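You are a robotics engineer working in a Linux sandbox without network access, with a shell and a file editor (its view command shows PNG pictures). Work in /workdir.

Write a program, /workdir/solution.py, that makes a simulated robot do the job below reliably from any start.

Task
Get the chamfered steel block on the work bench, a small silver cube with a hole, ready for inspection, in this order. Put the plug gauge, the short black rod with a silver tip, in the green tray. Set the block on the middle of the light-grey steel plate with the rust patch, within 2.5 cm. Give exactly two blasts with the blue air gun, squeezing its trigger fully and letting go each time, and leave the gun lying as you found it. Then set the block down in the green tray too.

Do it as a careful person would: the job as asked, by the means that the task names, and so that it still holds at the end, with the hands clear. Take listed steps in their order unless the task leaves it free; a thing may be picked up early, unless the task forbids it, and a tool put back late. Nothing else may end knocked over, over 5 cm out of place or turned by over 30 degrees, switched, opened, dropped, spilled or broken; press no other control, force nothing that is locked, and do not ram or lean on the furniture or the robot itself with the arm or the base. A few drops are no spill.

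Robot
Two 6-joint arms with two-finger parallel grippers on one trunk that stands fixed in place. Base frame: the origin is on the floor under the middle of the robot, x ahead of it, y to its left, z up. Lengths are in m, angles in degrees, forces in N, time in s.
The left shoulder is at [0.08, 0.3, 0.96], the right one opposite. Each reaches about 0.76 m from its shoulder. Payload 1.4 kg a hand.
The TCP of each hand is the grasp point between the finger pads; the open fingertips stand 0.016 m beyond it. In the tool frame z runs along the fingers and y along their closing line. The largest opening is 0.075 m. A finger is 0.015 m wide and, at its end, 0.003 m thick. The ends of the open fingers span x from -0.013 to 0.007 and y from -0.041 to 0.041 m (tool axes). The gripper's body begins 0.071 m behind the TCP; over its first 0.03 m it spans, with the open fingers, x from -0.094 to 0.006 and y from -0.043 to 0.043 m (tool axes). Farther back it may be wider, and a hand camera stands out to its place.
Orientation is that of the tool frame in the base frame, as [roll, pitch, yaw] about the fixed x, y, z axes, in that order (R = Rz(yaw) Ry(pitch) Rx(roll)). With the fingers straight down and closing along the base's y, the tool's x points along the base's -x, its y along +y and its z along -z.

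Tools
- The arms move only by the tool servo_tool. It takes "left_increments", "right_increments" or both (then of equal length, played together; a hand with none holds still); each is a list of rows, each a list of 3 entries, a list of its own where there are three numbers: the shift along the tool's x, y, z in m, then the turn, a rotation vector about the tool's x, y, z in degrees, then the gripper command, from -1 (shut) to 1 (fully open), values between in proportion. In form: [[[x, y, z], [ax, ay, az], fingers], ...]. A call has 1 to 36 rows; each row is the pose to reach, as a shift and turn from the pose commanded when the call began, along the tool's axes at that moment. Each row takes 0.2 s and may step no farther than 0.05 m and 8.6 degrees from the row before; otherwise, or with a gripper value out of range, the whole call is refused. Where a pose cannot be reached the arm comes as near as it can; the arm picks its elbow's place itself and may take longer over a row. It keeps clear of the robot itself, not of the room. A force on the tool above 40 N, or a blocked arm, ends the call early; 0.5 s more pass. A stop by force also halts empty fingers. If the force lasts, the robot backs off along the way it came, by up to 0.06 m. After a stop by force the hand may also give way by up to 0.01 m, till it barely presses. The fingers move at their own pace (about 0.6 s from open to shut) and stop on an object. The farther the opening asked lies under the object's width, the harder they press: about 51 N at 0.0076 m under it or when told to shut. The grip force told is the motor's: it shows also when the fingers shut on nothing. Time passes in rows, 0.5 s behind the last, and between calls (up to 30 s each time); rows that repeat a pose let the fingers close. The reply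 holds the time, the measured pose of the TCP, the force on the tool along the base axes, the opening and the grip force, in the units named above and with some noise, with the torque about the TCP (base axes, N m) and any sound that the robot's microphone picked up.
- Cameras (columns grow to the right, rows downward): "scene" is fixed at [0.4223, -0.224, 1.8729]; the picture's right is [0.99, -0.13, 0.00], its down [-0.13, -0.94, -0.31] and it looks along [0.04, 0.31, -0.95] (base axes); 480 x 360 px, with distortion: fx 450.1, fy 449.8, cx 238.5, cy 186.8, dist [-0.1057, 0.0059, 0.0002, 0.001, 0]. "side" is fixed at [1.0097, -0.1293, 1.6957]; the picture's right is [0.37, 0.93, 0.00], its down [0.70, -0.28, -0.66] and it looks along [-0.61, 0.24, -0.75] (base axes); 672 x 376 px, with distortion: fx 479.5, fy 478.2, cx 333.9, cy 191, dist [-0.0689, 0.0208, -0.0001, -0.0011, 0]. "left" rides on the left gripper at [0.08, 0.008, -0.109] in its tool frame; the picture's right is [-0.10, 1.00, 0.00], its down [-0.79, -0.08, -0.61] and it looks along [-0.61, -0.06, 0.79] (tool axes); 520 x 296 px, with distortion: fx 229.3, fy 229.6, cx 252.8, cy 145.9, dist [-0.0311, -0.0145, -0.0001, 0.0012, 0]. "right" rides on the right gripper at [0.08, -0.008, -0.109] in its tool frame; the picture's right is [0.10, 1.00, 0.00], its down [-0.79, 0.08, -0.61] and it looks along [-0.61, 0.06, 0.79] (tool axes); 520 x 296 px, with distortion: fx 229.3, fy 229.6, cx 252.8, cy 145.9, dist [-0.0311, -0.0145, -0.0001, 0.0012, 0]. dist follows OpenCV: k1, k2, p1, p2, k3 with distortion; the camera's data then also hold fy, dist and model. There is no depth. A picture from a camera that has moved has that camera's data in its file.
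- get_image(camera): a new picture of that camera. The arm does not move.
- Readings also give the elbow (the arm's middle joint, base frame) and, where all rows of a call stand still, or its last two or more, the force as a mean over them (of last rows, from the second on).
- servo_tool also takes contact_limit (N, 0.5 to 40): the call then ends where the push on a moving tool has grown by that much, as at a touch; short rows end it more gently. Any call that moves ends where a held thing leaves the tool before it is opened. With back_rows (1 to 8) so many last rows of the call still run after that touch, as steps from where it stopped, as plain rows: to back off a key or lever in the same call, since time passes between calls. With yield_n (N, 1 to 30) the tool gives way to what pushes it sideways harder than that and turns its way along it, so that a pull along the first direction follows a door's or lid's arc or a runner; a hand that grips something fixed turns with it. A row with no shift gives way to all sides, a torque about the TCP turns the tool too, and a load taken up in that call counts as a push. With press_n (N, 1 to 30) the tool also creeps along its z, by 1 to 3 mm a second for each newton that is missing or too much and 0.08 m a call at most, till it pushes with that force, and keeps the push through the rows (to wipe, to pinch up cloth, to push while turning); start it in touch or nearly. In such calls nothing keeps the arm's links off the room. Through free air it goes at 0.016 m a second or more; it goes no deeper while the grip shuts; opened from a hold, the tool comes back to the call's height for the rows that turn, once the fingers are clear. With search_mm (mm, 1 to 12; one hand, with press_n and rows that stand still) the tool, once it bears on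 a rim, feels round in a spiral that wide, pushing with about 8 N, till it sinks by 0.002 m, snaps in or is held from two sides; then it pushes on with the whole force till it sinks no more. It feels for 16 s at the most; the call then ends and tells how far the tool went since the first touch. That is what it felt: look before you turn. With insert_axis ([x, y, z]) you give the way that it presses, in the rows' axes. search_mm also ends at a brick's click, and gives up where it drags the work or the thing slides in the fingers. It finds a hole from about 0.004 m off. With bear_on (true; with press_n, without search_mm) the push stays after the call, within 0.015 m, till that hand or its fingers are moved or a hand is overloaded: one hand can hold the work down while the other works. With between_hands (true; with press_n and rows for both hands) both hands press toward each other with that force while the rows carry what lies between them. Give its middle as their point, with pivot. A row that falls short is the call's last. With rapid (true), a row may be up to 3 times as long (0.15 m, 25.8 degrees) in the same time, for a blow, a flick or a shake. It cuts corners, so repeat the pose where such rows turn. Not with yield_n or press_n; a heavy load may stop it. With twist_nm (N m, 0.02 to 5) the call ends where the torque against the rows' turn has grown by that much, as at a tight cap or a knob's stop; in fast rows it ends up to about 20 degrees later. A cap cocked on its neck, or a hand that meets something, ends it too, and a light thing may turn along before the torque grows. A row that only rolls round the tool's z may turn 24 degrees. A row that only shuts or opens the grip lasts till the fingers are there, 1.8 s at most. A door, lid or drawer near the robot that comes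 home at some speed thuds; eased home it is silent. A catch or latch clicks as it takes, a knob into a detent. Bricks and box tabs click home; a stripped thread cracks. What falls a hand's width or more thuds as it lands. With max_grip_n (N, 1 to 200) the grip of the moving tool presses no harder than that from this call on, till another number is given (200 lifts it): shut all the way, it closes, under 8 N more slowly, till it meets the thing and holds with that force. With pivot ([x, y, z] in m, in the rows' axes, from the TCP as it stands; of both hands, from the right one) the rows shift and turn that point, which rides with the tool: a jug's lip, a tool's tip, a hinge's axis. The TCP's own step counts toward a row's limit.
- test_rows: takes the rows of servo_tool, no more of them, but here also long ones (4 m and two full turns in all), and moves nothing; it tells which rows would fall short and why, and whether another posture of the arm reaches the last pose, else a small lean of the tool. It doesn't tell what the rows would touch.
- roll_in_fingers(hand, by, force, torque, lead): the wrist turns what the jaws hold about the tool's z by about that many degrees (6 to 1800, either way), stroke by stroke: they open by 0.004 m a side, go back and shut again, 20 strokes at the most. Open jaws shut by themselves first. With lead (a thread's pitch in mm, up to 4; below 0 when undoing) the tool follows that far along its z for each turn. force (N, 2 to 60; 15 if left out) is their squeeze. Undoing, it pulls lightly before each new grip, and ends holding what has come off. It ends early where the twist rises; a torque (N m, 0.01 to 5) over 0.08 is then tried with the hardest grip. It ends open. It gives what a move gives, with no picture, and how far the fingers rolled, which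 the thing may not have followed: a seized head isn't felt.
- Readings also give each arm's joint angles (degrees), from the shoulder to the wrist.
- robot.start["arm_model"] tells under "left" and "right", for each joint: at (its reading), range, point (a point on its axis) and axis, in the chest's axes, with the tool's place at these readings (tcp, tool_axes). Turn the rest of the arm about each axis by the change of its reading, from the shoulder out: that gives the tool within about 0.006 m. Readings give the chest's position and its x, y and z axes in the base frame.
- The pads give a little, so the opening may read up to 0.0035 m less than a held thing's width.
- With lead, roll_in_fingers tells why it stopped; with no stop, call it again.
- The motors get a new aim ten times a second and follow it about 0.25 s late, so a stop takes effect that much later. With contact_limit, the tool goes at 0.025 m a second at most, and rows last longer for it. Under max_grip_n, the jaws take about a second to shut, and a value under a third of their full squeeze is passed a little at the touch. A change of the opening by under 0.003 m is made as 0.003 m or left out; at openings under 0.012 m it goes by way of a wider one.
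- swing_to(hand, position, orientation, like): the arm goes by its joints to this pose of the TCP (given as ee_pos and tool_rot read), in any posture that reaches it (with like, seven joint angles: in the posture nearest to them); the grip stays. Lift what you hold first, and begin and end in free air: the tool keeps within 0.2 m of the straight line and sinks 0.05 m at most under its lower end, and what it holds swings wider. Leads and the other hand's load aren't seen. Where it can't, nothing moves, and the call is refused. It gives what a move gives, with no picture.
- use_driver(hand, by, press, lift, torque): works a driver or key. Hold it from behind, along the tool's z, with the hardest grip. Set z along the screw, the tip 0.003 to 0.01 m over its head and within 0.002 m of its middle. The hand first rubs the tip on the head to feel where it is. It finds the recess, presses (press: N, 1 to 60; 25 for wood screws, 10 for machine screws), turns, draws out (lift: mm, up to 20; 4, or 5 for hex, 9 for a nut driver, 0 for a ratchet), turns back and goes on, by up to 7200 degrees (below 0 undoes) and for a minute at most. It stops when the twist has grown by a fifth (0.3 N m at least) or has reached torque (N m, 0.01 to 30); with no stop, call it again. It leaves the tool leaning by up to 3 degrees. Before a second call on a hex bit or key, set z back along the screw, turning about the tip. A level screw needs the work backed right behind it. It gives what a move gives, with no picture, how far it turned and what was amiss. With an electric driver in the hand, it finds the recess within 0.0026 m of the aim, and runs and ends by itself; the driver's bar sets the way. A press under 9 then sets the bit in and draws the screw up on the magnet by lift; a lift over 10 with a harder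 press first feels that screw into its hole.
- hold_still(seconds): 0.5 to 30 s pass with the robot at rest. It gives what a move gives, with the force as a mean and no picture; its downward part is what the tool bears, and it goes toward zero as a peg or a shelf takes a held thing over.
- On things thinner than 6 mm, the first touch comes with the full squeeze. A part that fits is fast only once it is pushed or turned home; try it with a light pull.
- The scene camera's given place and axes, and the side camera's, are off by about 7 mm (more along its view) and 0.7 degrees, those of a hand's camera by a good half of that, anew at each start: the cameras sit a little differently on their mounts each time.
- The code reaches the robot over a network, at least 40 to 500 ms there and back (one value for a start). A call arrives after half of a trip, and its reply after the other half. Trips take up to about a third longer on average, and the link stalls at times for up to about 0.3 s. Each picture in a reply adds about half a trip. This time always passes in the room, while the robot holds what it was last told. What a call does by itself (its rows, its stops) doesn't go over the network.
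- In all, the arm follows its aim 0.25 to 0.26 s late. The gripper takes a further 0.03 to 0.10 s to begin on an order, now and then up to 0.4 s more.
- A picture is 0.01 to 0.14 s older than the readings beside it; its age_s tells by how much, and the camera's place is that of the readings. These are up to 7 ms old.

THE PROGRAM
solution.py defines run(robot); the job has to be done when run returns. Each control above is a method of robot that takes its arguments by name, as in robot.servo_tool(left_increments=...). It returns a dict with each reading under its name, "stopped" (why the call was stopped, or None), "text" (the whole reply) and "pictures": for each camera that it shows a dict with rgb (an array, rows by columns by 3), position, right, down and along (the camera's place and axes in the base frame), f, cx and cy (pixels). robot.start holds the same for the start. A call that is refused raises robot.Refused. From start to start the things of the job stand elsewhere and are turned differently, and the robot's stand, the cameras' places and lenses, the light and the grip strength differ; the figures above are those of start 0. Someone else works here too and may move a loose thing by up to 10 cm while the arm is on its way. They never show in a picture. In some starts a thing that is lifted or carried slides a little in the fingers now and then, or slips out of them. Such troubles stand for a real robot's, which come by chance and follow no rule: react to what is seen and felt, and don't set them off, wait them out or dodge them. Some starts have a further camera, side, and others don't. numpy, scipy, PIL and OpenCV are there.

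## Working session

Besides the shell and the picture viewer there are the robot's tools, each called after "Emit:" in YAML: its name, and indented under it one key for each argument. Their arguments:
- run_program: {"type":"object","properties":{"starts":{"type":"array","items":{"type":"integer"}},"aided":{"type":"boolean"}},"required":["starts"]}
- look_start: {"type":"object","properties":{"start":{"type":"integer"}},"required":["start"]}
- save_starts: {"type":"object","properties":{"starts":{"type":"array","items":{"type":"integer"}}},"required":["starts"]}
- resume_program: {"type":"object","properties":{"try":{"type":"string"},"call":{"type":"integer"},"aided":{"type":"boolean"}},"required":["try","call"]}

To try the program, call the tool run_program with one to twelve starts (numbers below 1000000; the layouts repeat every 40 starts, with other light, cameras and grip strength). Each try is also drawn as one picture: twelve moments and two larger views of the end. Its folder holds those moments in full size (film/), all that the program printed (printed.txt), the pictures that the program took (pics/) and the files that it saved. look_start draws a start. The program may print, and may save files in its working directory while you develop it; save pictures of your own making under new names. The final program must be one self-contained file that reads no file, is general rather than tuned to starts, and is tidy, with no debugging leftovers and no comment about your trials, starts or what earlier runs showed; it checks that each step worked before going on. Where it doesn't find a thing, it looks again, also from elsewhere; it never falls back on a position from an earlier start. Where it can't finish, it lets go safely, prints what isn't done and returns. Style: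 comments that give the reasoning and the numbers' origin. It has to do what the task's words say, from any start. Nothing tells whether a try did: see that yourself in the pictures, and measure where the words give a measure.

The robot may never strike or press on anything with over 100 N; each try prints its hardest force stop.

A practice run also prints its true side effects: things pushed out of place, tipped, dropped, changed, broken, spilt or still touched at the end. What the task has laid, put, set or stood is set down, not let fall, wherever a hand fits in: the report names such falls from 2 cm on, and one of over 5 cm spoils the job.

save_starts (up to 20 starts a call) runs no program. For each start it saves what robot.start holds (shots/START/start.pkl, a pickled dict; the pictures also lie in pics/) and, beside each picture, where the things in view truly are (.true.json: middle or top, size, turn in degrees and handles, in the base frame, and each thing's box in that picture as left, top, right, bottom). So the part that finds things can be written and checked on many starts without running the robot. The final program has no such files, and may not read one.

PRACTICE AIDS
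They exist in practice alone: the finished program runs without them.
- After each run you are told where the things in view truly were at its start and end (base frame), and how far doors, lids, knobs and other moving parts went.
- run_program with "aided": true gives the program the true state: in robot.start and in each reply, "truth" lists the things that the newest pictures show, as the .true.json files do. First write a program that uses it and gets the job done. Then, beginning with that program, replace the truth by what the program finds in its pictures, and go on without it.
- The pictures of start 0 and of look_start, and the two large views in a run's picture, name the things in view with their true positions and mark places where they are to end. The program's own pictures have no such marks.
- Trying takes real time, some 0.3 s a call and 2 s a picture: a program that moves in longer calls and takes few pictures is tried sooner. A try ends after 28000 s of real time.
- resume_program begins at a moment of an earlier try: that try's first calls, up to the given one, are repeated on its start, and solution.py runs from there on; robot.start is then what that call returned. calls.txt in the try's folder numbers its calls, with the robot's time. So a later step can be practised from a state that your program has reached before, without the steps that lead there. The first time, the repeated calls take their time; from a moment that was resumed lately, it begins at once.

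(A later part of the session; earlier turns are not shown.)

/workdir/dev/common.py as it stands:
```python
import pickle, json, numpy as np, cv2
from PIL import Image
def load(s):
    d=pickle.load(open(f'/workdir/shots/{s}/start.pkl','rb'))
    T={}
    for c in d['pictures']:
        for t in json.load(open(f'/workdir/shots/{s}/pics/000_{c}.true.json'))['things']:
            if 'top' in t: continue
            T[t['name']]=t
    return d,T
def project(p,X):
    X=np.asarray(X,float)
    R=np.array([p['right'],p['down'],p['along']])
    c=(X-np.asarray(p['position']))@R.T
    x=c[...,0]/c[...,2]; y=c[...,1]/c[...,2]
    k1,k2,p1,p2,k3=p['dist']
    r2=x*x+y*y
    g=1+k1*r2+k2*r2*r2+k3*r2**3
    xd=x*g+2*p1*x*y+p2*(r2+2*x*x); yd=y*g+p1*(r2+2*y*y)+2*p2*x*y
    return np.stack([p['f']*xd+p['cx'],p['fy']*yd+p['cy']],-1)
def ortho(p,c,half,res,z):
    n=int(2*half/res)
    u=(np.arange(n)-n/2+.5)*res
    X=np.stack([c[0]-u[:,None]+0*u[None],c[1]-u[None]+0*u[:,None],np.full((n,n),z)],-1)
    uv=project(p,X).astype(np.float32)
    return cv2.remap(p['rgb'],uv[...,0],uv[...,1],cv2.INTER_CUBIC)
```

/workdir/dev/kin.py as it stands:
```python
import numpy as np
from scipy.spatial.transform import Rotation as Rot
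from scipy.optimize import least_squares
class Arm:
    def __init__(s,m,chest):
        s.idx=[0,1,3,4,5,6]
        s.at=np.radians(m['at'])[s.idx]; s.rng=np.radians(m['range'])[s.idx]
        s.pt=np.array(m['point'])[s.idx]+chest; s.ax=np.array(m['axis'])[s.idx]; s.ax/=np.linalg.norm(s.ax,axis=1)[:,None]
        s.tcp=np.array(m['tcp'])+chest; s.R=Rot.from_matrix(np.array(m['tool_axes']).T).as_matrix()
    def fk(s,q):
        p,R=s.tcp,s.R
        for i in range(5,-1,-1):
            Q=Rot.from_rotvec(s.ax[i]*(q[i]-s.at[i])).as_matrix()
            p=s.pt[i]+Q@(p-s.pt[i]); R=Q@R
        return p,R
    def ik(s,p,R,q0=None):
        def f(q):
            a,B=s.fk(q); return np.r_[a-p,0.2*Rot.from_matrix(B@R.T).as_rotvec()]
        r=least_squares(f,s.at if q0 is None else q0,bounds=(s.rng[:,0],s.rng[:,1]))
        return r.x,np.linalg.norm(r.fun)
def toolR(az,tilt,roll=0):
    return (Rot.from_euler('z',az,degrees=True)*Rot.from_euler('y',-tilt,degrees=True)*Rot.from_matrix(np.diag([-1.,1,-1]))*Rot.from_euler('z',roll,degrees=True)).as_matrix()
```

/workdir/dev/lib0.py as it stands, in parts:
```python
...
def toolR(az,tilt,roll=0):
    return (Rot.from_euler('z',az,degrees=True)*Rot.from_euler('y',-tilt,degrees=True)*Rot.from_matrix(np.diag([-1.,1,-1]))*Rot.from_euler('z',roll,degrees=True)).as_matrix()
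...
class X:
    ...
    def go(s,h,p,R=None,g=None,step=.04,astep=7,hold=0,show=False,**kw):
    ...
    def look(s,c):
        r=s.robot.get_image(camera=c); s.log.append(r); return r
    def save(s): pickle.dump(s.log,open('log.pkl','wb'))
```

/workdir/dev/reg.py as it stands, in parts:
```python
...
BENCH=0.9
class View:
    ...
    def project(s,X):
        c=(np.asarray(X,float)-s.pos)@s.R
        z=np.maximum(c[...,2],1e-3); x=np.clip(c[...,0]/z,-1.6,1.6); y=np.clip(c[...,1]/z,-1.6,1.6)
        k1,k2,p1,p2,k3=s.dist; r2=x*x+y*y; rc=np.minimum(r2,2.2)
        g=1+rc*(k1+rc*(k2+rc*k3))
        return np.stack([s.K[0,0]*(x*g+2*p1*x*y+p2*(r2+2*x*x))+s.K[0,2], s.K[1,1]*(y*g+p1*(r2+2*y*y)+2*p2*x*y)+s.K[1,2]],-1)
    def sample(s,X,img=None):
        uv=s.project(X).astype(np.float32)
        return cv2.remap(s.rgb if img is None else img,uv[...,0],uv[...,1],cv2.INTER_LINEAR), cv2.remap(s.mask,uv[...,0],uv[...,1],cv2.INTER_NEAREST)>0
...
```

View /workdir/dev/o.png

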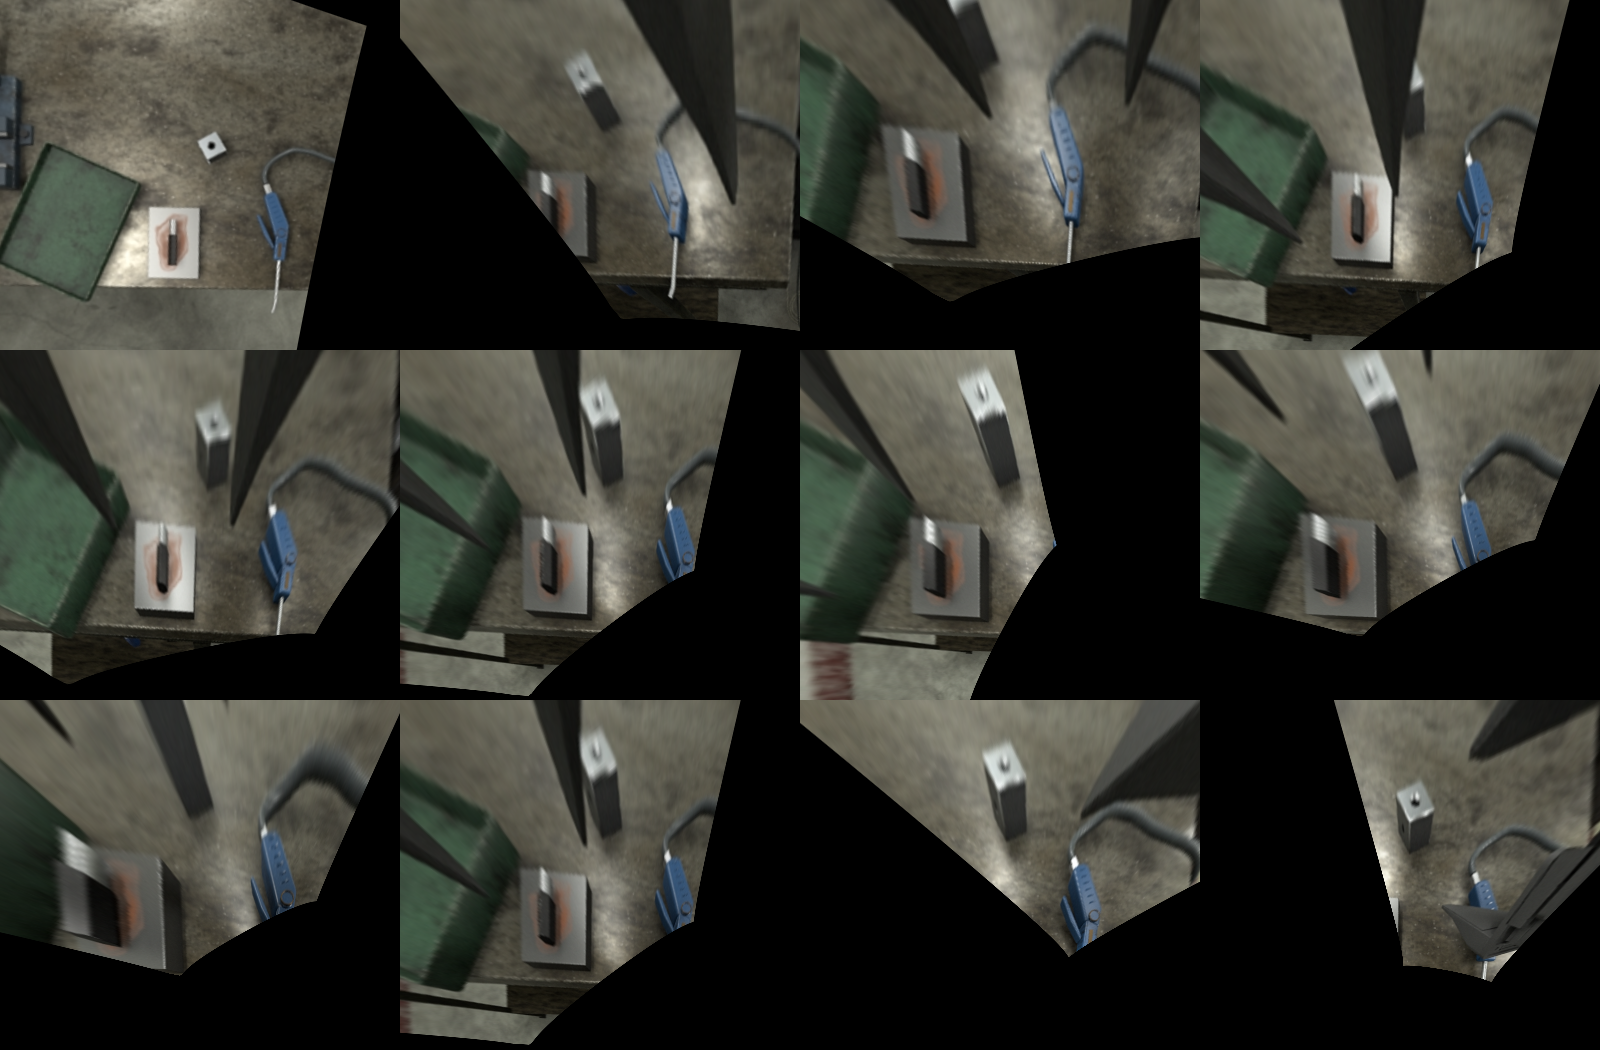

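```bash
cd /workdir/dev; cat >> reg.py <<'E'
def rays(v):
    h,w=v.rgb.shape[:2]
    uv=np.stack(np.meshgrid(np.arange(w),np.arange(h)),-1).astype(np.float32)
    n=cv2.undistortPointsIter(uv.reshape(-1,1,2),v.K,v.dist,None,None,(3,20,1e-8)).reshape(h,w,2)
    return np.dstack([n,np.ones((h,w))])
def finger_mask(hand):
    m=np.full((296,520),255,np.uint8)
    P=np.array([(205,108),(200,222),(300,228),(303,120),(322,120),(415,225),(380,296),(95,296),(88,225),(130,170),(190,108)])
    P=np.array([(207,108),(203,218),(262,218),(262,245),(300,245),(302,118),(322,118),(415,225),(380,296),(95,296),(88,225),(130,170),(190,108)])
    if hand=='left': P=np.array([(207,112),(203,218),(262,218),(262,245),(305,245),(305,105),(328,105),(425,205),(410,296),(105,296),(95,235),(130,175),(185,112)])
    cv2.fillPoly(m,[P],0); return m
def band(g,m,s1,s2):
    m=m.astype(np.float32)
    def bl(a,s): return cv2.GaussianBlur(a*m,(0,0),s)/np.maximum(cv2.GaussianBlur(m,(0,0),s),1e-3)
    d=bl(g,s1)-bl(g,s2)
    return d/np.sqrt(bl(d*d,s2*1.5)+1e-4)*m
def gray(rgb): return np.log(rgb.astype(np.float32).mean(2)+10)
def register(v,sc,D,dbg=None):
    g=gray(v.rgb); gs=gray(sc.rgb)
    for it,(S,W) in enumerate([(30,20),(8,16),(4,14),(3,14)]):
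        d=D@v.R.T
        t=(BENCH-v.pos[2])/np.minimum(d[...,2],-1e-3)
        X=v.pos+d*t[...,None]
        pred,ok=sc.sample(X,gs)
        ok&=(t<.8)&(v.mask>0)
        a=band(g,ok,1.5,7); b=band(pred,ok,1.0,7)
        ap=cv2.copyMakeBorder(a,S,S,S,S,cv2.BORDER_CONSTANT,value=0)
        P=[];U=[];C=[]
        for y in range(W,296-W,10):
            for x in range(W,520-W,10):
                if ok[y-W:y+W+1,x-W:x+W+1].mean()<.8 or not ok[y,x]: continue
                c=cv2.matchTemplate(ap[y-W:y+W+1+2*S,x-W:x+W+1+2*S],b[y-W:y+W+1,x-W:x+W+1],cv2.TM_CCOEFF_NORMED)
                _,mx,_,(i,j)=cv2.minMaxLoc(c)
                if mx<.4 or not(0<i<2*S and 0<j<2*S): continue
                di=.5*(c[j,i-1]-c[j,i+1])/(c[j,i-1]-2*mx+c[j,i+1]-1e-9); dj=.5*(c[j-1,i]-c[j+1,i])/(c[j-1,i]-2*mx+c[j+1,i]-1e-9)
                P.append(X[y,x]);U.append((x+i+di-S,y+j+dj-S));C.append(mx)
        if len(P)<8: return None
        P=np.array(P);U=np.array(U);C=np.array(C)
        if it==0:
            p0,R0=v.pos.copy(),v.R.copy(); z=np.zeros(6)
            e=U-v.project(P); k=np.argmax([(np.hypot(*(e-f).T)<5).sum() for f in e]); keep=np.hypot(*(e-e[k]).T)<9
        else: keep=np.ones(len(P),bool)
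        def f(z):
            v.pos=p0+z[:3]; v.R=Rot.from_rotvec(z[3:]).as_matrix()@R0
            return np.r_[((v.project(P[keep])-U[keep])*C[keep,None]).ravel(),z[:3]/.02,z[3:]/.1]
        r=least_squares(f,z,loss='cauchy',f_scale=2 if it==0 else .7); z=r.x; f(z)
        e=np.hypot(*(v.project(P)-U).T)
    if dbg is not None:
        im=v.rgb.copy()
        for u,k in zip(U,e): cv2.circle(im,tuple(int(i) for i in u),1,(0,255,0) if k<1.5 else (255,0,0),-1)
        dbg.append(np.hstack([im,np.clip(np.dstack([a,b,b])*60+128,0,255).astype(np.uint8)]))
    return (e<1.5).sum(),len(e),p0,R0
E
cat > r2.py <<'E'
from reg import *
from common import load
import pickle,sys,time
from PIL import Image
np.set_printoptions(suppress=True,linewidth=200)
s=int(sys.argv[1])
L=pickle.load(open(f'/workdir/runs/005_start{s}/log.pkl','rb'))
P=[(c,p,r) for r in L for c,p in r['pictures'].items()]
sc=View(P[0][1]); _,T=load(s)
edge=T['steel plate']['centre'][0]-.075
def hide(X):
    cv2.fillConvexPoly(sc.mask,cv2.convexHull(sc.project(X).astype(np.int32)),0)
hide([[edge,y,.9] for y in np.linspace(-.7,.9,9)]+[[-.2,y,.9] for y in (-.7,.9)])
for n in ['steel plate','chamfered steel block','air blow gun','green tray']:
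    t=T[n]; R=Rot.from_euler('z',t['yaw'],degrees=True).as_matrix()
    hide([t['centre']+R@(np.array([a,b,c])*(np.array(t['size'])/2+[.012,.012,0])) for a in(-1,1) for b in(-1,1) for c in(-1,1)])
dbg=[];D=None
for c,p,r in P[2:]:
    v=View(p); v.mask=finger_mask(c)
    if D is None: D=rays(v)
    t0=time.time(); o=register(v,sc,D,dbg)
    if o is None: print(c,'fail'); continue
    Q=v.R@o[3].T; tcp=np.array(r['at'][c+'_ee_pos'])
    print(c,o[:2],'cam',((v.pos-o[2])*1000).round(0),'rot',Rot.from_matrix(Q).as_rotvec(degrees=True).round(1),'tcp',((v.pos+Q@(tcp-o[2])-tcp)*1000).round(0),r['at'][c+'_joint angles'],round(time.time()-t0,1))
Image.fromarray(np.vstack(dbg[1:12:2])).save('o.png')
E
python3 r2.py 0; python3 r2.py 29
```

```text
right (np.int64(113), 115) cam [-26. -13.  11.] rot [1.3 1.7 3.6] tcp [-27.  -4.   7.] [-13.4, 21.6, 0.0, 53.9, 87.4, 90.0, 0.6] 0.2
right (np.int64(129), 136) cam [-21. -17.   8.] rot [-0.1  2.5  3.8] tcp [-26. -10.   3.] [8.7, 40.4, 0.0, 31.1, 85.7, 89.9, 2.8] 0.2
right (np.int64(171), 181) cam [-15. -19.   9.] rot [-1.1  2.1  3.8] tcp [-22. -14.   4.] [30.3, 39.7, 0.0, 34.7, 82.3, 89.7, 4.7] 0.3
right (np.int64(136), 141) cam [-21. -16.   8.] rot [-1.1  2.7  3.7] tcp [-26. -10.   3.] [31.8, 43.3, 0.0, 29.0, 86.0, 100.6, 30.9] 0.3
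right (np.int64(166), 178) cam [-17. -19.   5.] rot [-1.5  1.9  4. ] tcp [-23. -13.  -0.] [25.2, 38.0, 0.0, 51.0, 58.3, 89.0, 2.1] 0.3
right (np.int64(154), 162) cam [-10. -19.   2.] rot [-1.1  0.9  3.7] tcp [-18. -15.  -2.] [21.4, 34.9, 0.0, 58.8, 52.3, 71.1, -20.9] 0.3
right (np.int64(180), 195) cam [-19. -19.   2.] rot [-1.7  1.9  4.1] tcp [-24. -11.  -4.] [14.5, 36.3, 0.0, 58.4, 42.6, 88.3, 1.0] 0.3
right (np.int64(29), 43) cam [ -8.  -3. -15.] rot [-1.6  0.1  1. ] tcp [ -9.  -1. -16.] [14.5, 36.4, 0.0, 66.6, 29.8, 88.6, 1.4] 0.3
right (np.int64(169), 177) cam [-16. -21.   5.] rot [-1.6  1.8  3.8] tcp [-21. -15.  -0.] [25.0, 37.0, 0.0, 51.1, 57.9, 88.9, 1.8] 0.3
right (np.int64(178), 189) cam [-27. -10.  -6.] rot [-2.4  1.4  3.6] tcp [-27.  -3.  -8.] [10.3, 31.4, 0.0, 70.1, 26.7, 85.1, 48.5] 0.3
right (np.int64(284), 289) cam [-25.   0.  -5.] rot [-2.4  1.4  3.4] tcp [-24.   3.  -5.] [9.4, 31.5, 0.0, 82.8, 13.6, 84.9, 98.1] 0.3
right (np.int64(295), 299) cam [-21.   0.  -9.] rot [-3.5  1.5  2.4] tcp [-20.   1.  -8.] [9.7, 46.8, 0.0, 77.9, -12.8, 85.4, 109.8] 0.3
right (np.int64(255), 266) cam [-19. -21.  -2.] rot [-2.3  1.9  3.4] tcp [-22. -14.  -8.] [13.9, 40.4, 0.0, 53.8, 34.2, 88.4, 1.7] 0.3
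right (np.int64(298), 304) cam [-1. -9.  7.] rot [-2.7  2.1  3.3] tcp [-10. -11.   1.] [19.7, 32.0, 0.0, 82.4, 14.0, 93.3, -94.8] 0.3
right (np.int64(117), 122) cam [-20. -17.   7.] rot [-0.7  2.   4. ] tcp [-25. -10.   2.] [13.9, 36.1, 0.0, 35.0, 81.0, 88.3, 0.2] 0.2
left (np.int64(145), 155) cam [-17.  10.  -2.] rot [-0.2 -4.7  0.4] tcp [-11.  11.   7.] [-13.1, 22.3, 0.0, 53.1, 88.1, 90.0, 0.5] 0.3
left (np.int64(163), 183) cam [-17.   0.   4.] rot [-2.  -6.5  0.3] tcp [-9. -1. 18.] [8.6, 40.2, 0.0, 32.1, 86.9, 89.4, 2.6] 0.3
left (np.int64(106), 109) cam [-23.  -5.  -3.] rot [-3.  -3.7  0.1] tcp [-18.  -9.   7.] [30.3, 40.2, 0.0, 34.6, 82.5, 89.1, 4.6] 0.2
left (np.int64(88), 102) cam [-23.  -2.  -2.] rot [-3.1 -3.4  0.2] tcp [-19.  -5.   6.] [31.6, 44.0, 0.0, 27.1, 88.6, 99.1, 27.9] 0.2
left (np.int64(118), 126) cam [-21.  -5.  -1.] rot [-2.4 -3.5 -0.1] tcp [-19.  -7.   8.] [25.2, 38.8, 0.0, 49.7, 59.4, 87.1, -0.4] 0.2
left (np.int64(129), 132) cam [-20.  -5.   1.] rot [-2.6 -3.9 -0.1] tcp [-18.  -7.  11.] [21.2, 37.2, 0.0, 54.6, 55.1, 68.7, -23.3] 0.2
left (np.int64(160), 167) cam [-18.  -4.   2.] rot [-2.  -4.2 -0.2] tcp [-17.  -5.  13.] [14.7, 39.1, 0.0, 53.3, 45.5, 86.4, -1.1] 0.3
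left (np.int64(148), 155) cam [-17.  -4.   4.] rot [-2.  -4.3 -0.3] tcp [-17.  -5.  15.] [14.7, 38.4, 0.0, 61.9, 32.2, 86.5, -0.3] 0.3
left (np.int64(132), 138) cam [-19.  -4.   0.] rot [-2.6 -3.8  0. ] tcp [-16.  -6.  11.] [24.7, 39.2, 0.0, 48.9, 58.7, 86.5, -0.7] 0.2
left (np.int64(110), 114) cam [-20.  -4.   3.] rot [-2.6 -4.3 -0.9] tcp [-20.  -6.  14.] [18.6, 33.3, 0.0, 66.6, 28.6, 89.9, -47.3] 0.2
left (np.int64(156), 158) cam [-26.   2.   5.] rot [-3. -4. -1.] tcp [-22.  -3.  14.] [19.8, 32.5, 0.0, 79.9, 15.2, 90.6, -96.2] 0.2
left (np.int64(280), 283) cam [-29.   4.   8.] rot [-2.6 -3.8 -1.6] tcp [-27.  -1.  16.] [19.8, 47.6, 0.0, 74.7, -10.2, 91.4, -106.9] 0.3
left (np.int64(219), 221) cam [-18.  -4.   4.] rot [-1.9 -4.2 -0.4] tcp [-18.  -5.  15.] [14.6, 43.3, 0.0, 48.1, 36.9, 86.7, -0.2] 0.3
left (np.int64(141), 144) cam [-25.   6.  15.] rot [-1.6 -3.  -0.7] tcp [-21.   2.  19.] [9.5, 34.4, 0.0, 79.2, 15.2, 82.7, 96.6] 0.2
left (np.int64(26), 37) cam [-18. -14.   7.] rot [ 0.1 -7.4  2.5] tcp [-9. -9. 22.] [13.5, 44.8, 0.0, 20.5, 89.2, 86.2, -1.9] 0.3
right (np.int64(75), 79) cam [-6.  4.  1.] rot [-0.1  2.5  1. ] tcp [-9.  5. -4.] [-12.1, 24.9, 0.0, 48.9, 86.5, 89.9, 0.8] 0.2
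right (np.int64(11), 16) cam [-51. -10.   3.] rot [-5.9 -0.3 -4.7] tcp [-50. -26.   2.] [9.2, 43.3, 0.0, 24.2, 82.2, 90.1, 2.1] 0.2
right (np.int64(116), 124) cam [-1. -5. -1.] rot [-2.1  1.9  1.1] tcp [-5. -5. -6.] [30.6, 43.3, 0.0, 29.2, 83.1, 90.2, 3.3] 0.2
right (np.int64(81), 92) cam [ 1. -5. -6.] rot [-2.1  1.6  1.1] tcp [ -1.  -5. -11.] [31.8, 46.5, 0.0, 23.6, 82.2, 98.8, 23.4] 0.2
right (np.int64(136), 144) cam [-1. -4. -3.] rot [-2.3  1.9  1.1] tcp [ -4.  -4. -10.] [25.5, 42.9, 0.0, 41.3, 61.4, 85.7, -3.9] 0.2
right (np.int64(147), 158) cam [ 0. -5. -6.] rot [-2.1  1.6  0.9] tcp [ -3.  -5. -12.] [21.7, 41.5, 0.0, 47.2, 58.1, 67.5, -27.0] 0.2
right (np.int64(177), 183) cam [-2. -2. -7.] rot [-2.1  2.2  0.9] tcp [ -4.  -1. -13.] [15.4, 44.6, 0.0, 44.3, 47.6, 84.5, -4.2] 0.3
right (np.int64(184), 188) cam [-1. -3. -8.] rot [-2.3  2.2  0.6] tcp [ -2.  -2. -15.] [15.5, 45.0, 0.0, 52.2, 35.2, 84.5, -3.2] 0.3
right (np.int64(138), 143) cam [-0. -5. -3.] rot [-2.3  1.8  0.8] tcp [ -3.  -5. -10.] [25.1, 42.9, 0.0, 41.8, 60.7, 85.0, -4.1] 0.3
right (np.int64(196), 208) cam [ 1.  3. -9.] rot [-2.1  1.7  0.5] tcp [  1.   4. -13.] [11.3, 39.5, 0.0, 56.5, 31.7, 80.9, 44.5] 0.3
right (np.int64(356), 362) cam [ 7.  6. -9.] rot [-2.3  1.6  0. ] tcp [  5.   3. -10.] [10.3, 39.3, 0.0, 70.6, 17.7, 80.2, 94.0] 0.4
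right (np.int64(352), 377) cam [12.  3. -8.] rot [-2.7  1.5 -1. ] tcp [10. -2. -9.] [11.4, 53.7, 0.0, 62.7, -7.3, 80.5, 106.9] 0.4
right (np.int64(177), 187) cam [ -1.  -5. -11.] rot [-2.2  2.2  0.3] tcp [ -2.  -5. -18.] [15.2, 50.7, 0.0, 34.9, 41.5, 84.0, -2.4] 0.3
right (np.int64(197), 201) cam [ 9. -7. -9.] rot [-3.2  2.2 -0.2] tcp [  6. -11. -16.] [20.0, 37.1, 0.0, 73.7, 16.6, 88.1, -99.5] 0.3
right (np.int64(151), 155) cam [ -6.  -5. -16.] rot [-2.7  4.9  1.2] tcp [-13.  -5. -28.] [17.5, 47.6, 0.0, 18.4, 80.6, 90.4, -21.1] 0.3
left (np.int64(70), 79) cam [7. 3. 1.] rot [ 0.6 -1.  -2. ] tcp [9. 0. 3.] [-12.3, 25.2, 0.0, 48.9, 87.9, 89.9, 0.1] 0.2
left (np.int64(125), 153) cam [ 2. -4. -1.] rot [ 0.7 -1.4 -1.8] tcp [ 3. -7.  1.] [7.7, 41.8, 0.0, 27.2, 87.4, 89.7, 1.8] 0.3
left (np.int64(45), 51) cam [-2. -7. -3.] rot [ 0.4 -1.7 -1.7] tcp [ -1. -10.  -0.] [29.4, 39.8, 0.0, 34.4, 81.4, 89.7, 3.4] 0.2
left (np.int64(55), 60) cam [-0. -3. -1.] rot [ 0.3 -1.1 -1.9] tcp [ 1. -6.  1.] [31.1, 44.3, 0.0, 26.7, 87.9, 101.2, 29.9] 0.2
left (np.int64(40), 48) cam [-1. -8. -1.] rot [ 0.7 -1.5 -1.6] tcp [ -2. -10.   1.] [24.3, 39.4, 0.0, 49.0, 58.6, 88.9, 1.1] 0.2
left (np.int64(62), 74) cam [-2. -3.  1.] rot [ 0.4 -1.7 -1.9] tcp [-5. -6.  3.] [20.5, 36.6, 0.0, 56.1, 52.9, 71.3, -21.6] 0.2
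left (np.int64(45), 61) cam [-1. -9. -2.] rot [ 0.6 -1.7 -1.4] tcp [ -2. -12.   1.] [13.7, 37.7, 0.0, 55.9, 43.0, 88.3, -0.2] 0.3
left (np.int64(11), 23) cam [-13.  -6.  34.] rot [ 1.2 -0.6 -3.7] tcp [-15. -14.  34.] [13.8, 37.7, 0.0, 63.3, 30.2, 88.9, 0.4] 0.3
left (np.int64(50), 58) cam [-1. -8. -1.] rot [ 0.7 -1.6 -1.6] tcp [ -2. -10.   1.] [24.2, 38.8, 0.0, 48.8, 58.3, 88.6, 0.5] 0.2
left (np.int64(77), 85) cam [-0. -7. -3.] rot [ 0.8 -1.8 -1.9] tcp [ -2. -10.  -2.] [18.0, 32.7, 0.0, 67.2, 27.5, 92.5, -46.5] 0.2
left (np.int64(91), 93) cam [-1. -1. -2.] rot [ 0.2 -1.5 -2.1] tcp [-2. -3. -1.] [18.9, 32.2, 0.0, 80.1, 14.2, 93.0, -95.8] 0.2
left (np.int64(153), 159) cam [-1. -4. -3.] rot [ 0.5 -1.5 -2.2] tcp [-3. -6. -2.] [18.7, 48.4, 0.0, 73.9, -11.5, 93.4, -107.0] 0.3
left (np.int64(106), 120) cam [-0. -8. -0.] rot [ 1.  -1.5 -1.4] tcp [ -1. -11.   2.] [13.6, 42.3, 0.0, 50.0, 35.4, 88.9, 0.4] 0.3
left (np.int64(88), 105) cam [ 3. -2.  3.] rot [ 0.8 -0.7 -1.8] tcp [ 6. -4.  5.] [8.5, 33.4, 0.0, 80.3, 13.8, 84.5, 97.2] 0.2
left (np.int64(100), 121) cam [ 2. -3. -0.] rot [ 0.5 -1.4 -1.6] tcp [ 2. -6.  2.] [13.1, 38.0, 0.0, 31.7, 81.6, 88.0, 0.0] 0.3
```

View /workdir/dev/o.png

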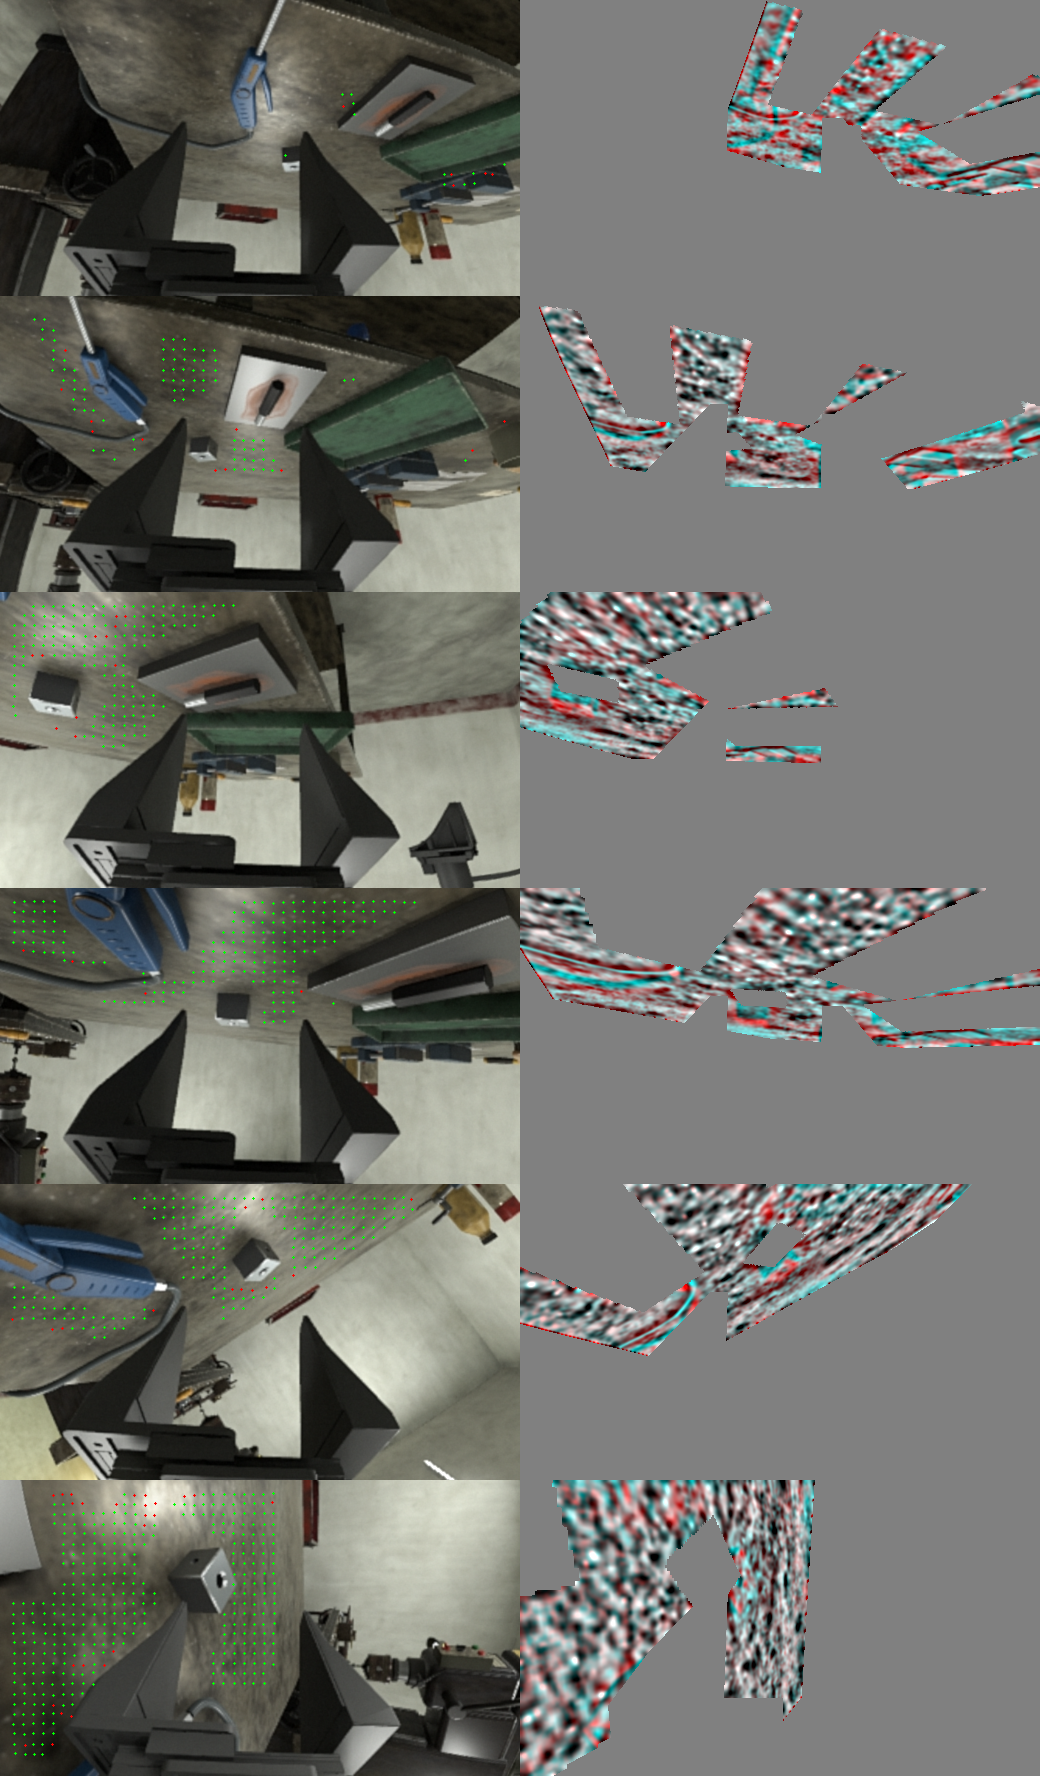

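```bash
cd /workdir/dev; cat > r3.py <<'E'
from reg import *
from kin import *
from common import load
import pickle,sys,time
np.set_printoptions(suppress=True,linewidth=200)
for s in (0,29):
  L=pickle.load(open(f'/workdir/runs/005_start{s}/log.pkl','rb'))
  P=[(c,p,r) for r in L for c,p in r['pictures'].items()]
  sc=View(P[0][1]); d,T=load(s)
  edge=T['steel plate']['centre'][0]-.075
  def hide(X): cv2.fillConvexPoly(sc.mask,cv2.convexHull(sc.project(X).astype(np.int32)),0)
  hide([[edge,y,.9] for y in np.linspace(-.7,.9,9)]+[[-.2,y,.9] for y in (-.7,.9)])
  for n in ['steel plate','chamfered steel block','air blow gun','green tray']:
    t=T[n]; R=Rot.from_euler('z',t['yaw'],degrees=True).as_matrix()
    hide([t['centre']+R@(np.array([a,b,c])*(np.array(t['size'])/2+[.012,.012,0])) for a in(-1,1) for b in(-1,1) for c in(-1,1)])
  for h in ('right','left'):
    A=Arm(d['arm_model'][h],np.array(d['chest position'])); M=[]
    for c,p,r in P[2:]:
        if c!=h: continue
        v=View(p); v.mask=finger_mask(c); o=register(v,sc,rays(v))
        if o is None or o[0]<40: continue
        q=np.radians(r['at'][h+'_joint angles'])[A.idx]; tp=np.array(r['at'][h+'_ee_pos']); tR=Rot.from_euler('xyz',r['at'][h+'_tool_rot'],degrees=True).as_matrix()
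        a,B=A.fk(q)
        M.append((q,v.pos,v.R,tR.T@(o[2]-tp),tR.T@o[3],(a-tp)*1000,Rot.from_matrix(B@tR.T).as_rotvec(degrees=True)))
    print(s,h,'mount',(np.array([m[3] for m in M])*1000).round(1)[:4].tolist(),'fk-read',np.abs([m[5] for m in M]).max(0).round(1),np.abs([m[6] for m in M]).max(0).round(2), p['cx'],p['cy'])
    mp=np.median([m[3] for m in M],0); mR=M[0][4]
    def f(z,raw=False):
        E=[]
        for q,cp,cR,*_ in M:
            a,B=A.fk(q+z[:6]); c=a+B@(mp+z[9:12])+z[6:9]; C=B@Rot.from_rotvec(z[12:15]).as_matrix()@mR
            E.append(np.r_[(c-cp)*1000,Rot.from_matrix(C@cR.T).as_rotvec(degrees=True)])
        E=np.array(E)
        return E if raw else np.r_[(E/[1.5,1.5,1.5,.3,.3,.3]).ravel(),z/([.05]*6+[.012]*3+[.004]*3+[.007]*3)]
    z=least_squares(f,np.zeros(15),loss='soft_l1').x
    print(np.degrees(z[:6]).round(1),(z[6:12]*1000).round(1),np.degrees(z[12:]).round(1)); print(f(z,True).round(1).T)
E
python3 r3.py; cat > f1.py <<'E'
import pickle,numpy as np
from PIL import Image
o=[]
for s in (0,29,12):
  L=pickle.load(open(f'/workdir/runs/005_start{s}/log.pkl','rb'))
  o.append(np.hstack([np.median([p['rgb'] for r in L for c,p in r['pictures'].items() if c==h],0)[80:,60:460] for h in ('left','right')]))
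Image.fromarray(np.clip(np.vstack(o)*1.6,0,255).astype(np.uint8)).resize((1600,1296),Image.LANCZOS).save('o.png')
E
python3 f1.py
```

```text
0 right mount [[79.2, -8.5, -109.1], [76.9, -9.3, -110.1], [79.9, -8.5, -109.6], [79.6, -8.6, -109.1]] fk-read [0.3 0.6 0.7] [0.12 0.17 0.11] 252.8 145.9
[-0.8  1.2 -1.   2.3 -1.8 -4.3] [-11.1  -1.    5.6   8.   -1.5  -6.7] [-0.2 -0.1 -0. ]
[[ 1.2 -1.4  0.8  0.5  0.4 -0.  -0.4 -0.2  1.4  0.3 -1.2 -0.8 -1.6  0.7]
 [ 0.7  0.9 -0.8 -0.7 -0.6 -0.7 -0.3  1.1 -1.7  0.3  0.6  1.1  0.9 -1. ]
 [-0.5 -2.5 -1.9 -0.1 -0.2 -0.4  0.  -0.8  1.8  1.3  0.7  1.1  2.  -0.7]
 [-0.  -0.2  0.1 -0.1  0.1  0.3 -0.1  0.1  0.1 -0.1 -0.  -0.1 -0.   0.2]
 [ 0.5  1.1  0.1  0.1 -0.1  0.  -0.1 -0.1  0.   0.1 -0.1 -0.2 -0.   0.1]
 [ 0.2  0.2  0.1  0.  -0.1 -0.  -0.3  0.1 -0.3 -0.1  0.   0.2  0.  -0.1]]
0 left mount [[79.6, 7.5, -109.3], [78.8, 7.2, -109.5], [79.9, 7.1, -110.1], [80.4, 7.7, -109.6]] fk-read [0.4 0.6 0.6] [0.07 0.16 0.1 ] 252.8 145.9
[ 0.3  1.  -1.3 -4.1 -1.1  0.7] [-34.6   9.8   5.7  -0.5  -2.3   3. ] [-0.6 -0.   0. ]
[[ 1.  -2.7  0.4  1.   1.8 -0.7  0.3 -0.4 -1.4 -0.9  0.1 -0.1  0.   0.8]
 [-3.   0.8  0.2 -3.1 -1.1  0.9  1.1  1.4 -0.5  0.5 -0.3 -0.3  1.1 -0.5]
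 [-1.3 -7.7 -0.   0.4  3.7 -0.6  0.3  0.4  0.1  0.2  1.8 -0.5  0.2 -0.7]
 [ 0.5  0.7  0.1  0.1 -0.7 -0.1 -0.1 -0.1 -0.2 -0.1  0.  -0.1 -0.1  0.1]
 [ 0.4  2.8  0.3 -0.1 -0.9  0.2 -0.   0.1 -0.   0.2 -0.1 -0.  -0.  -0.4]
 [-0.2 -0.1 -0.  -0.1  0.   0.1  0.   0.   0.   0.1 -0.2 -0.   0.  -0. ]]
29 right mount [[80.8, -7.6, -109.8], [79.7, -6.8, -109.3], [80.8, -7.6, -109.6], [80.6, -7.1, -109.4]] fk-read [0.4 0.6 0.8] [0.09 0.11 0.07] 252.8 145.9
[-0.8  0.8 -1.3  3.3  0.6 -2. ] [ 4.5  7.4 -2.5  4.4  3.2  1.5] [-0.6  0.1 -0.1]
[[ 0.5 -0.5 -1.6  0.6 -0.7 -0.1 -0.4 -0.6  0.4  1.2 -0.6 -0.3  0.2  4.2]
 [ 0.8 -0.2  2.1 -0.9 -1.2 -0.9 -0.4  1.2 -1.3 -1.7  0.8  1.4  0.5 -0.1]
 [-2.4 -2.   1.6 -1.1 -0.3 -0.6  0.4 -1.4  0.9  0.4 -1.1  1.2  1.6 10.5]
 [-0.  -0.3 -0.3  0.1  0.1 -0.1  0.   0.1 -0.   0.   0.1 -0.2 -0.   0.7]
 [ 0.4  0.3  0.3 -0.1  0.1 -0.1  0.  -0.1 -0.  -0.1  0.  -0.2  0.  -2.5]
 [ 0.2 -0.1 -0.  -0.2 -0.  -0.2  0.1  0.2 -0.2 -0.1  0.1  0.3  0.1 -0.2]]
29 left mount [[80.0, 8.0, -109.9], [80.1, 8.4, -109.5], [80.1, 7.8, -109.9], [80.0, 8.3, -109.7]] fk-read [0.3 0.5 0.7] [0.07 0.1  0.1 ] 252.8 145.9
[ 1.1  1.4 -1.8 -0.5  0.1 -1. ] [-2.8  8.9  2.6 -0.4 -7.4  0.3] [-0.5 -0.3  0.1]
[[ 0.3  0.2 -0.4 -1.6 -0.   1.   2.6 -0.2  0.  -0.3 -1.1  1.2 -0.6 -0.2]
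 [-3.2 -0.4  2.2 -2.9  0.9 -1.7  2.9  1.1  0.7 -2.   0.6  1.4 -0.1 -2. ]
 [-1.2 -0.3  1.3 -0.7 -0.7 -1.8  2.2  0.4  1.   0.  -0.4 -0.1  2.8 -0.9]
 [ 0.5  0.1 -0.1  0.2 -0.3 -0.2  0.2 -0.2 -0.3 -0.  -0.1 -0.1  0.2  0.1]
 [ 0.1  0.   0.2 -0.   0.1 -0.1  0.2  0.1  0.1 -0.   0.   0.   0.  -0. ]
 [ 0.  -0.1 -0.1 -0.  -0.2  0.3 -0.2 -0.2  0.3 -0.   0.3  0.1  0.1 -0.1]]
```

View /workdir/dev/o.png

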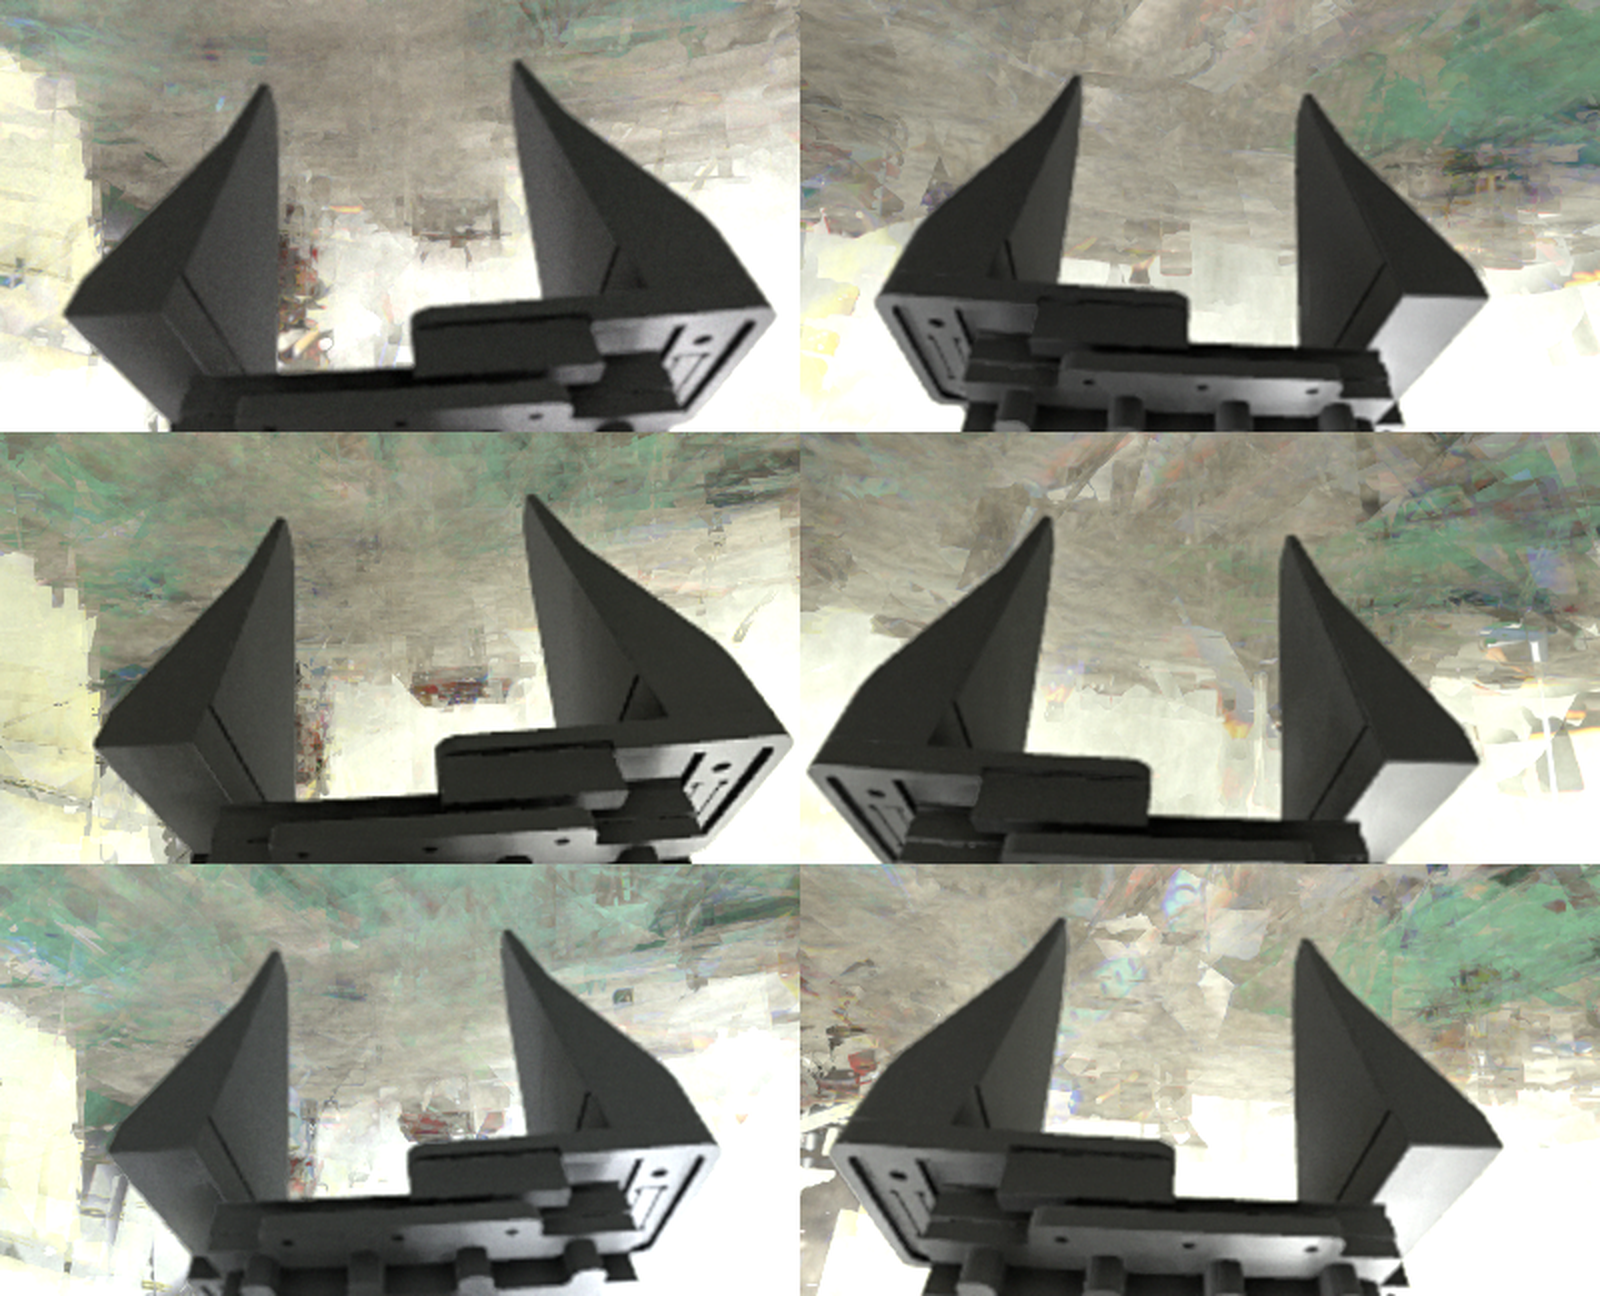

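```bash
cd /workdir; cat dev/lib0.py > solution.py; cat >> solution.py <<'E'
def run(robot):
    import io,contextlib
    x=X(robot)
    with contextlib.redirect_stdout(io.StringIO()):
      for h,sg in (('right',-1),('left',1)):
        p,R=x.cmd[h]
        x.go(h,p+[0,0,.10])
        x.go(h,[.5,sg*.3,1.15],toolR(0,80),hold=3)
        for g in (1,0,-1):
            x.go(h,x.cmd[h][0],g=g,hold=6)
            r=x.look(h); r['at']=x.r
      x.go('right',[.55,-.15,1.15],toolR(0,80),g=1)
      x.go('left',[.44,.12,1.15],toolR(-80,55),g=1,hold=3)
      x.look('left')
    x.save()
E
```

```text
(no output)
```

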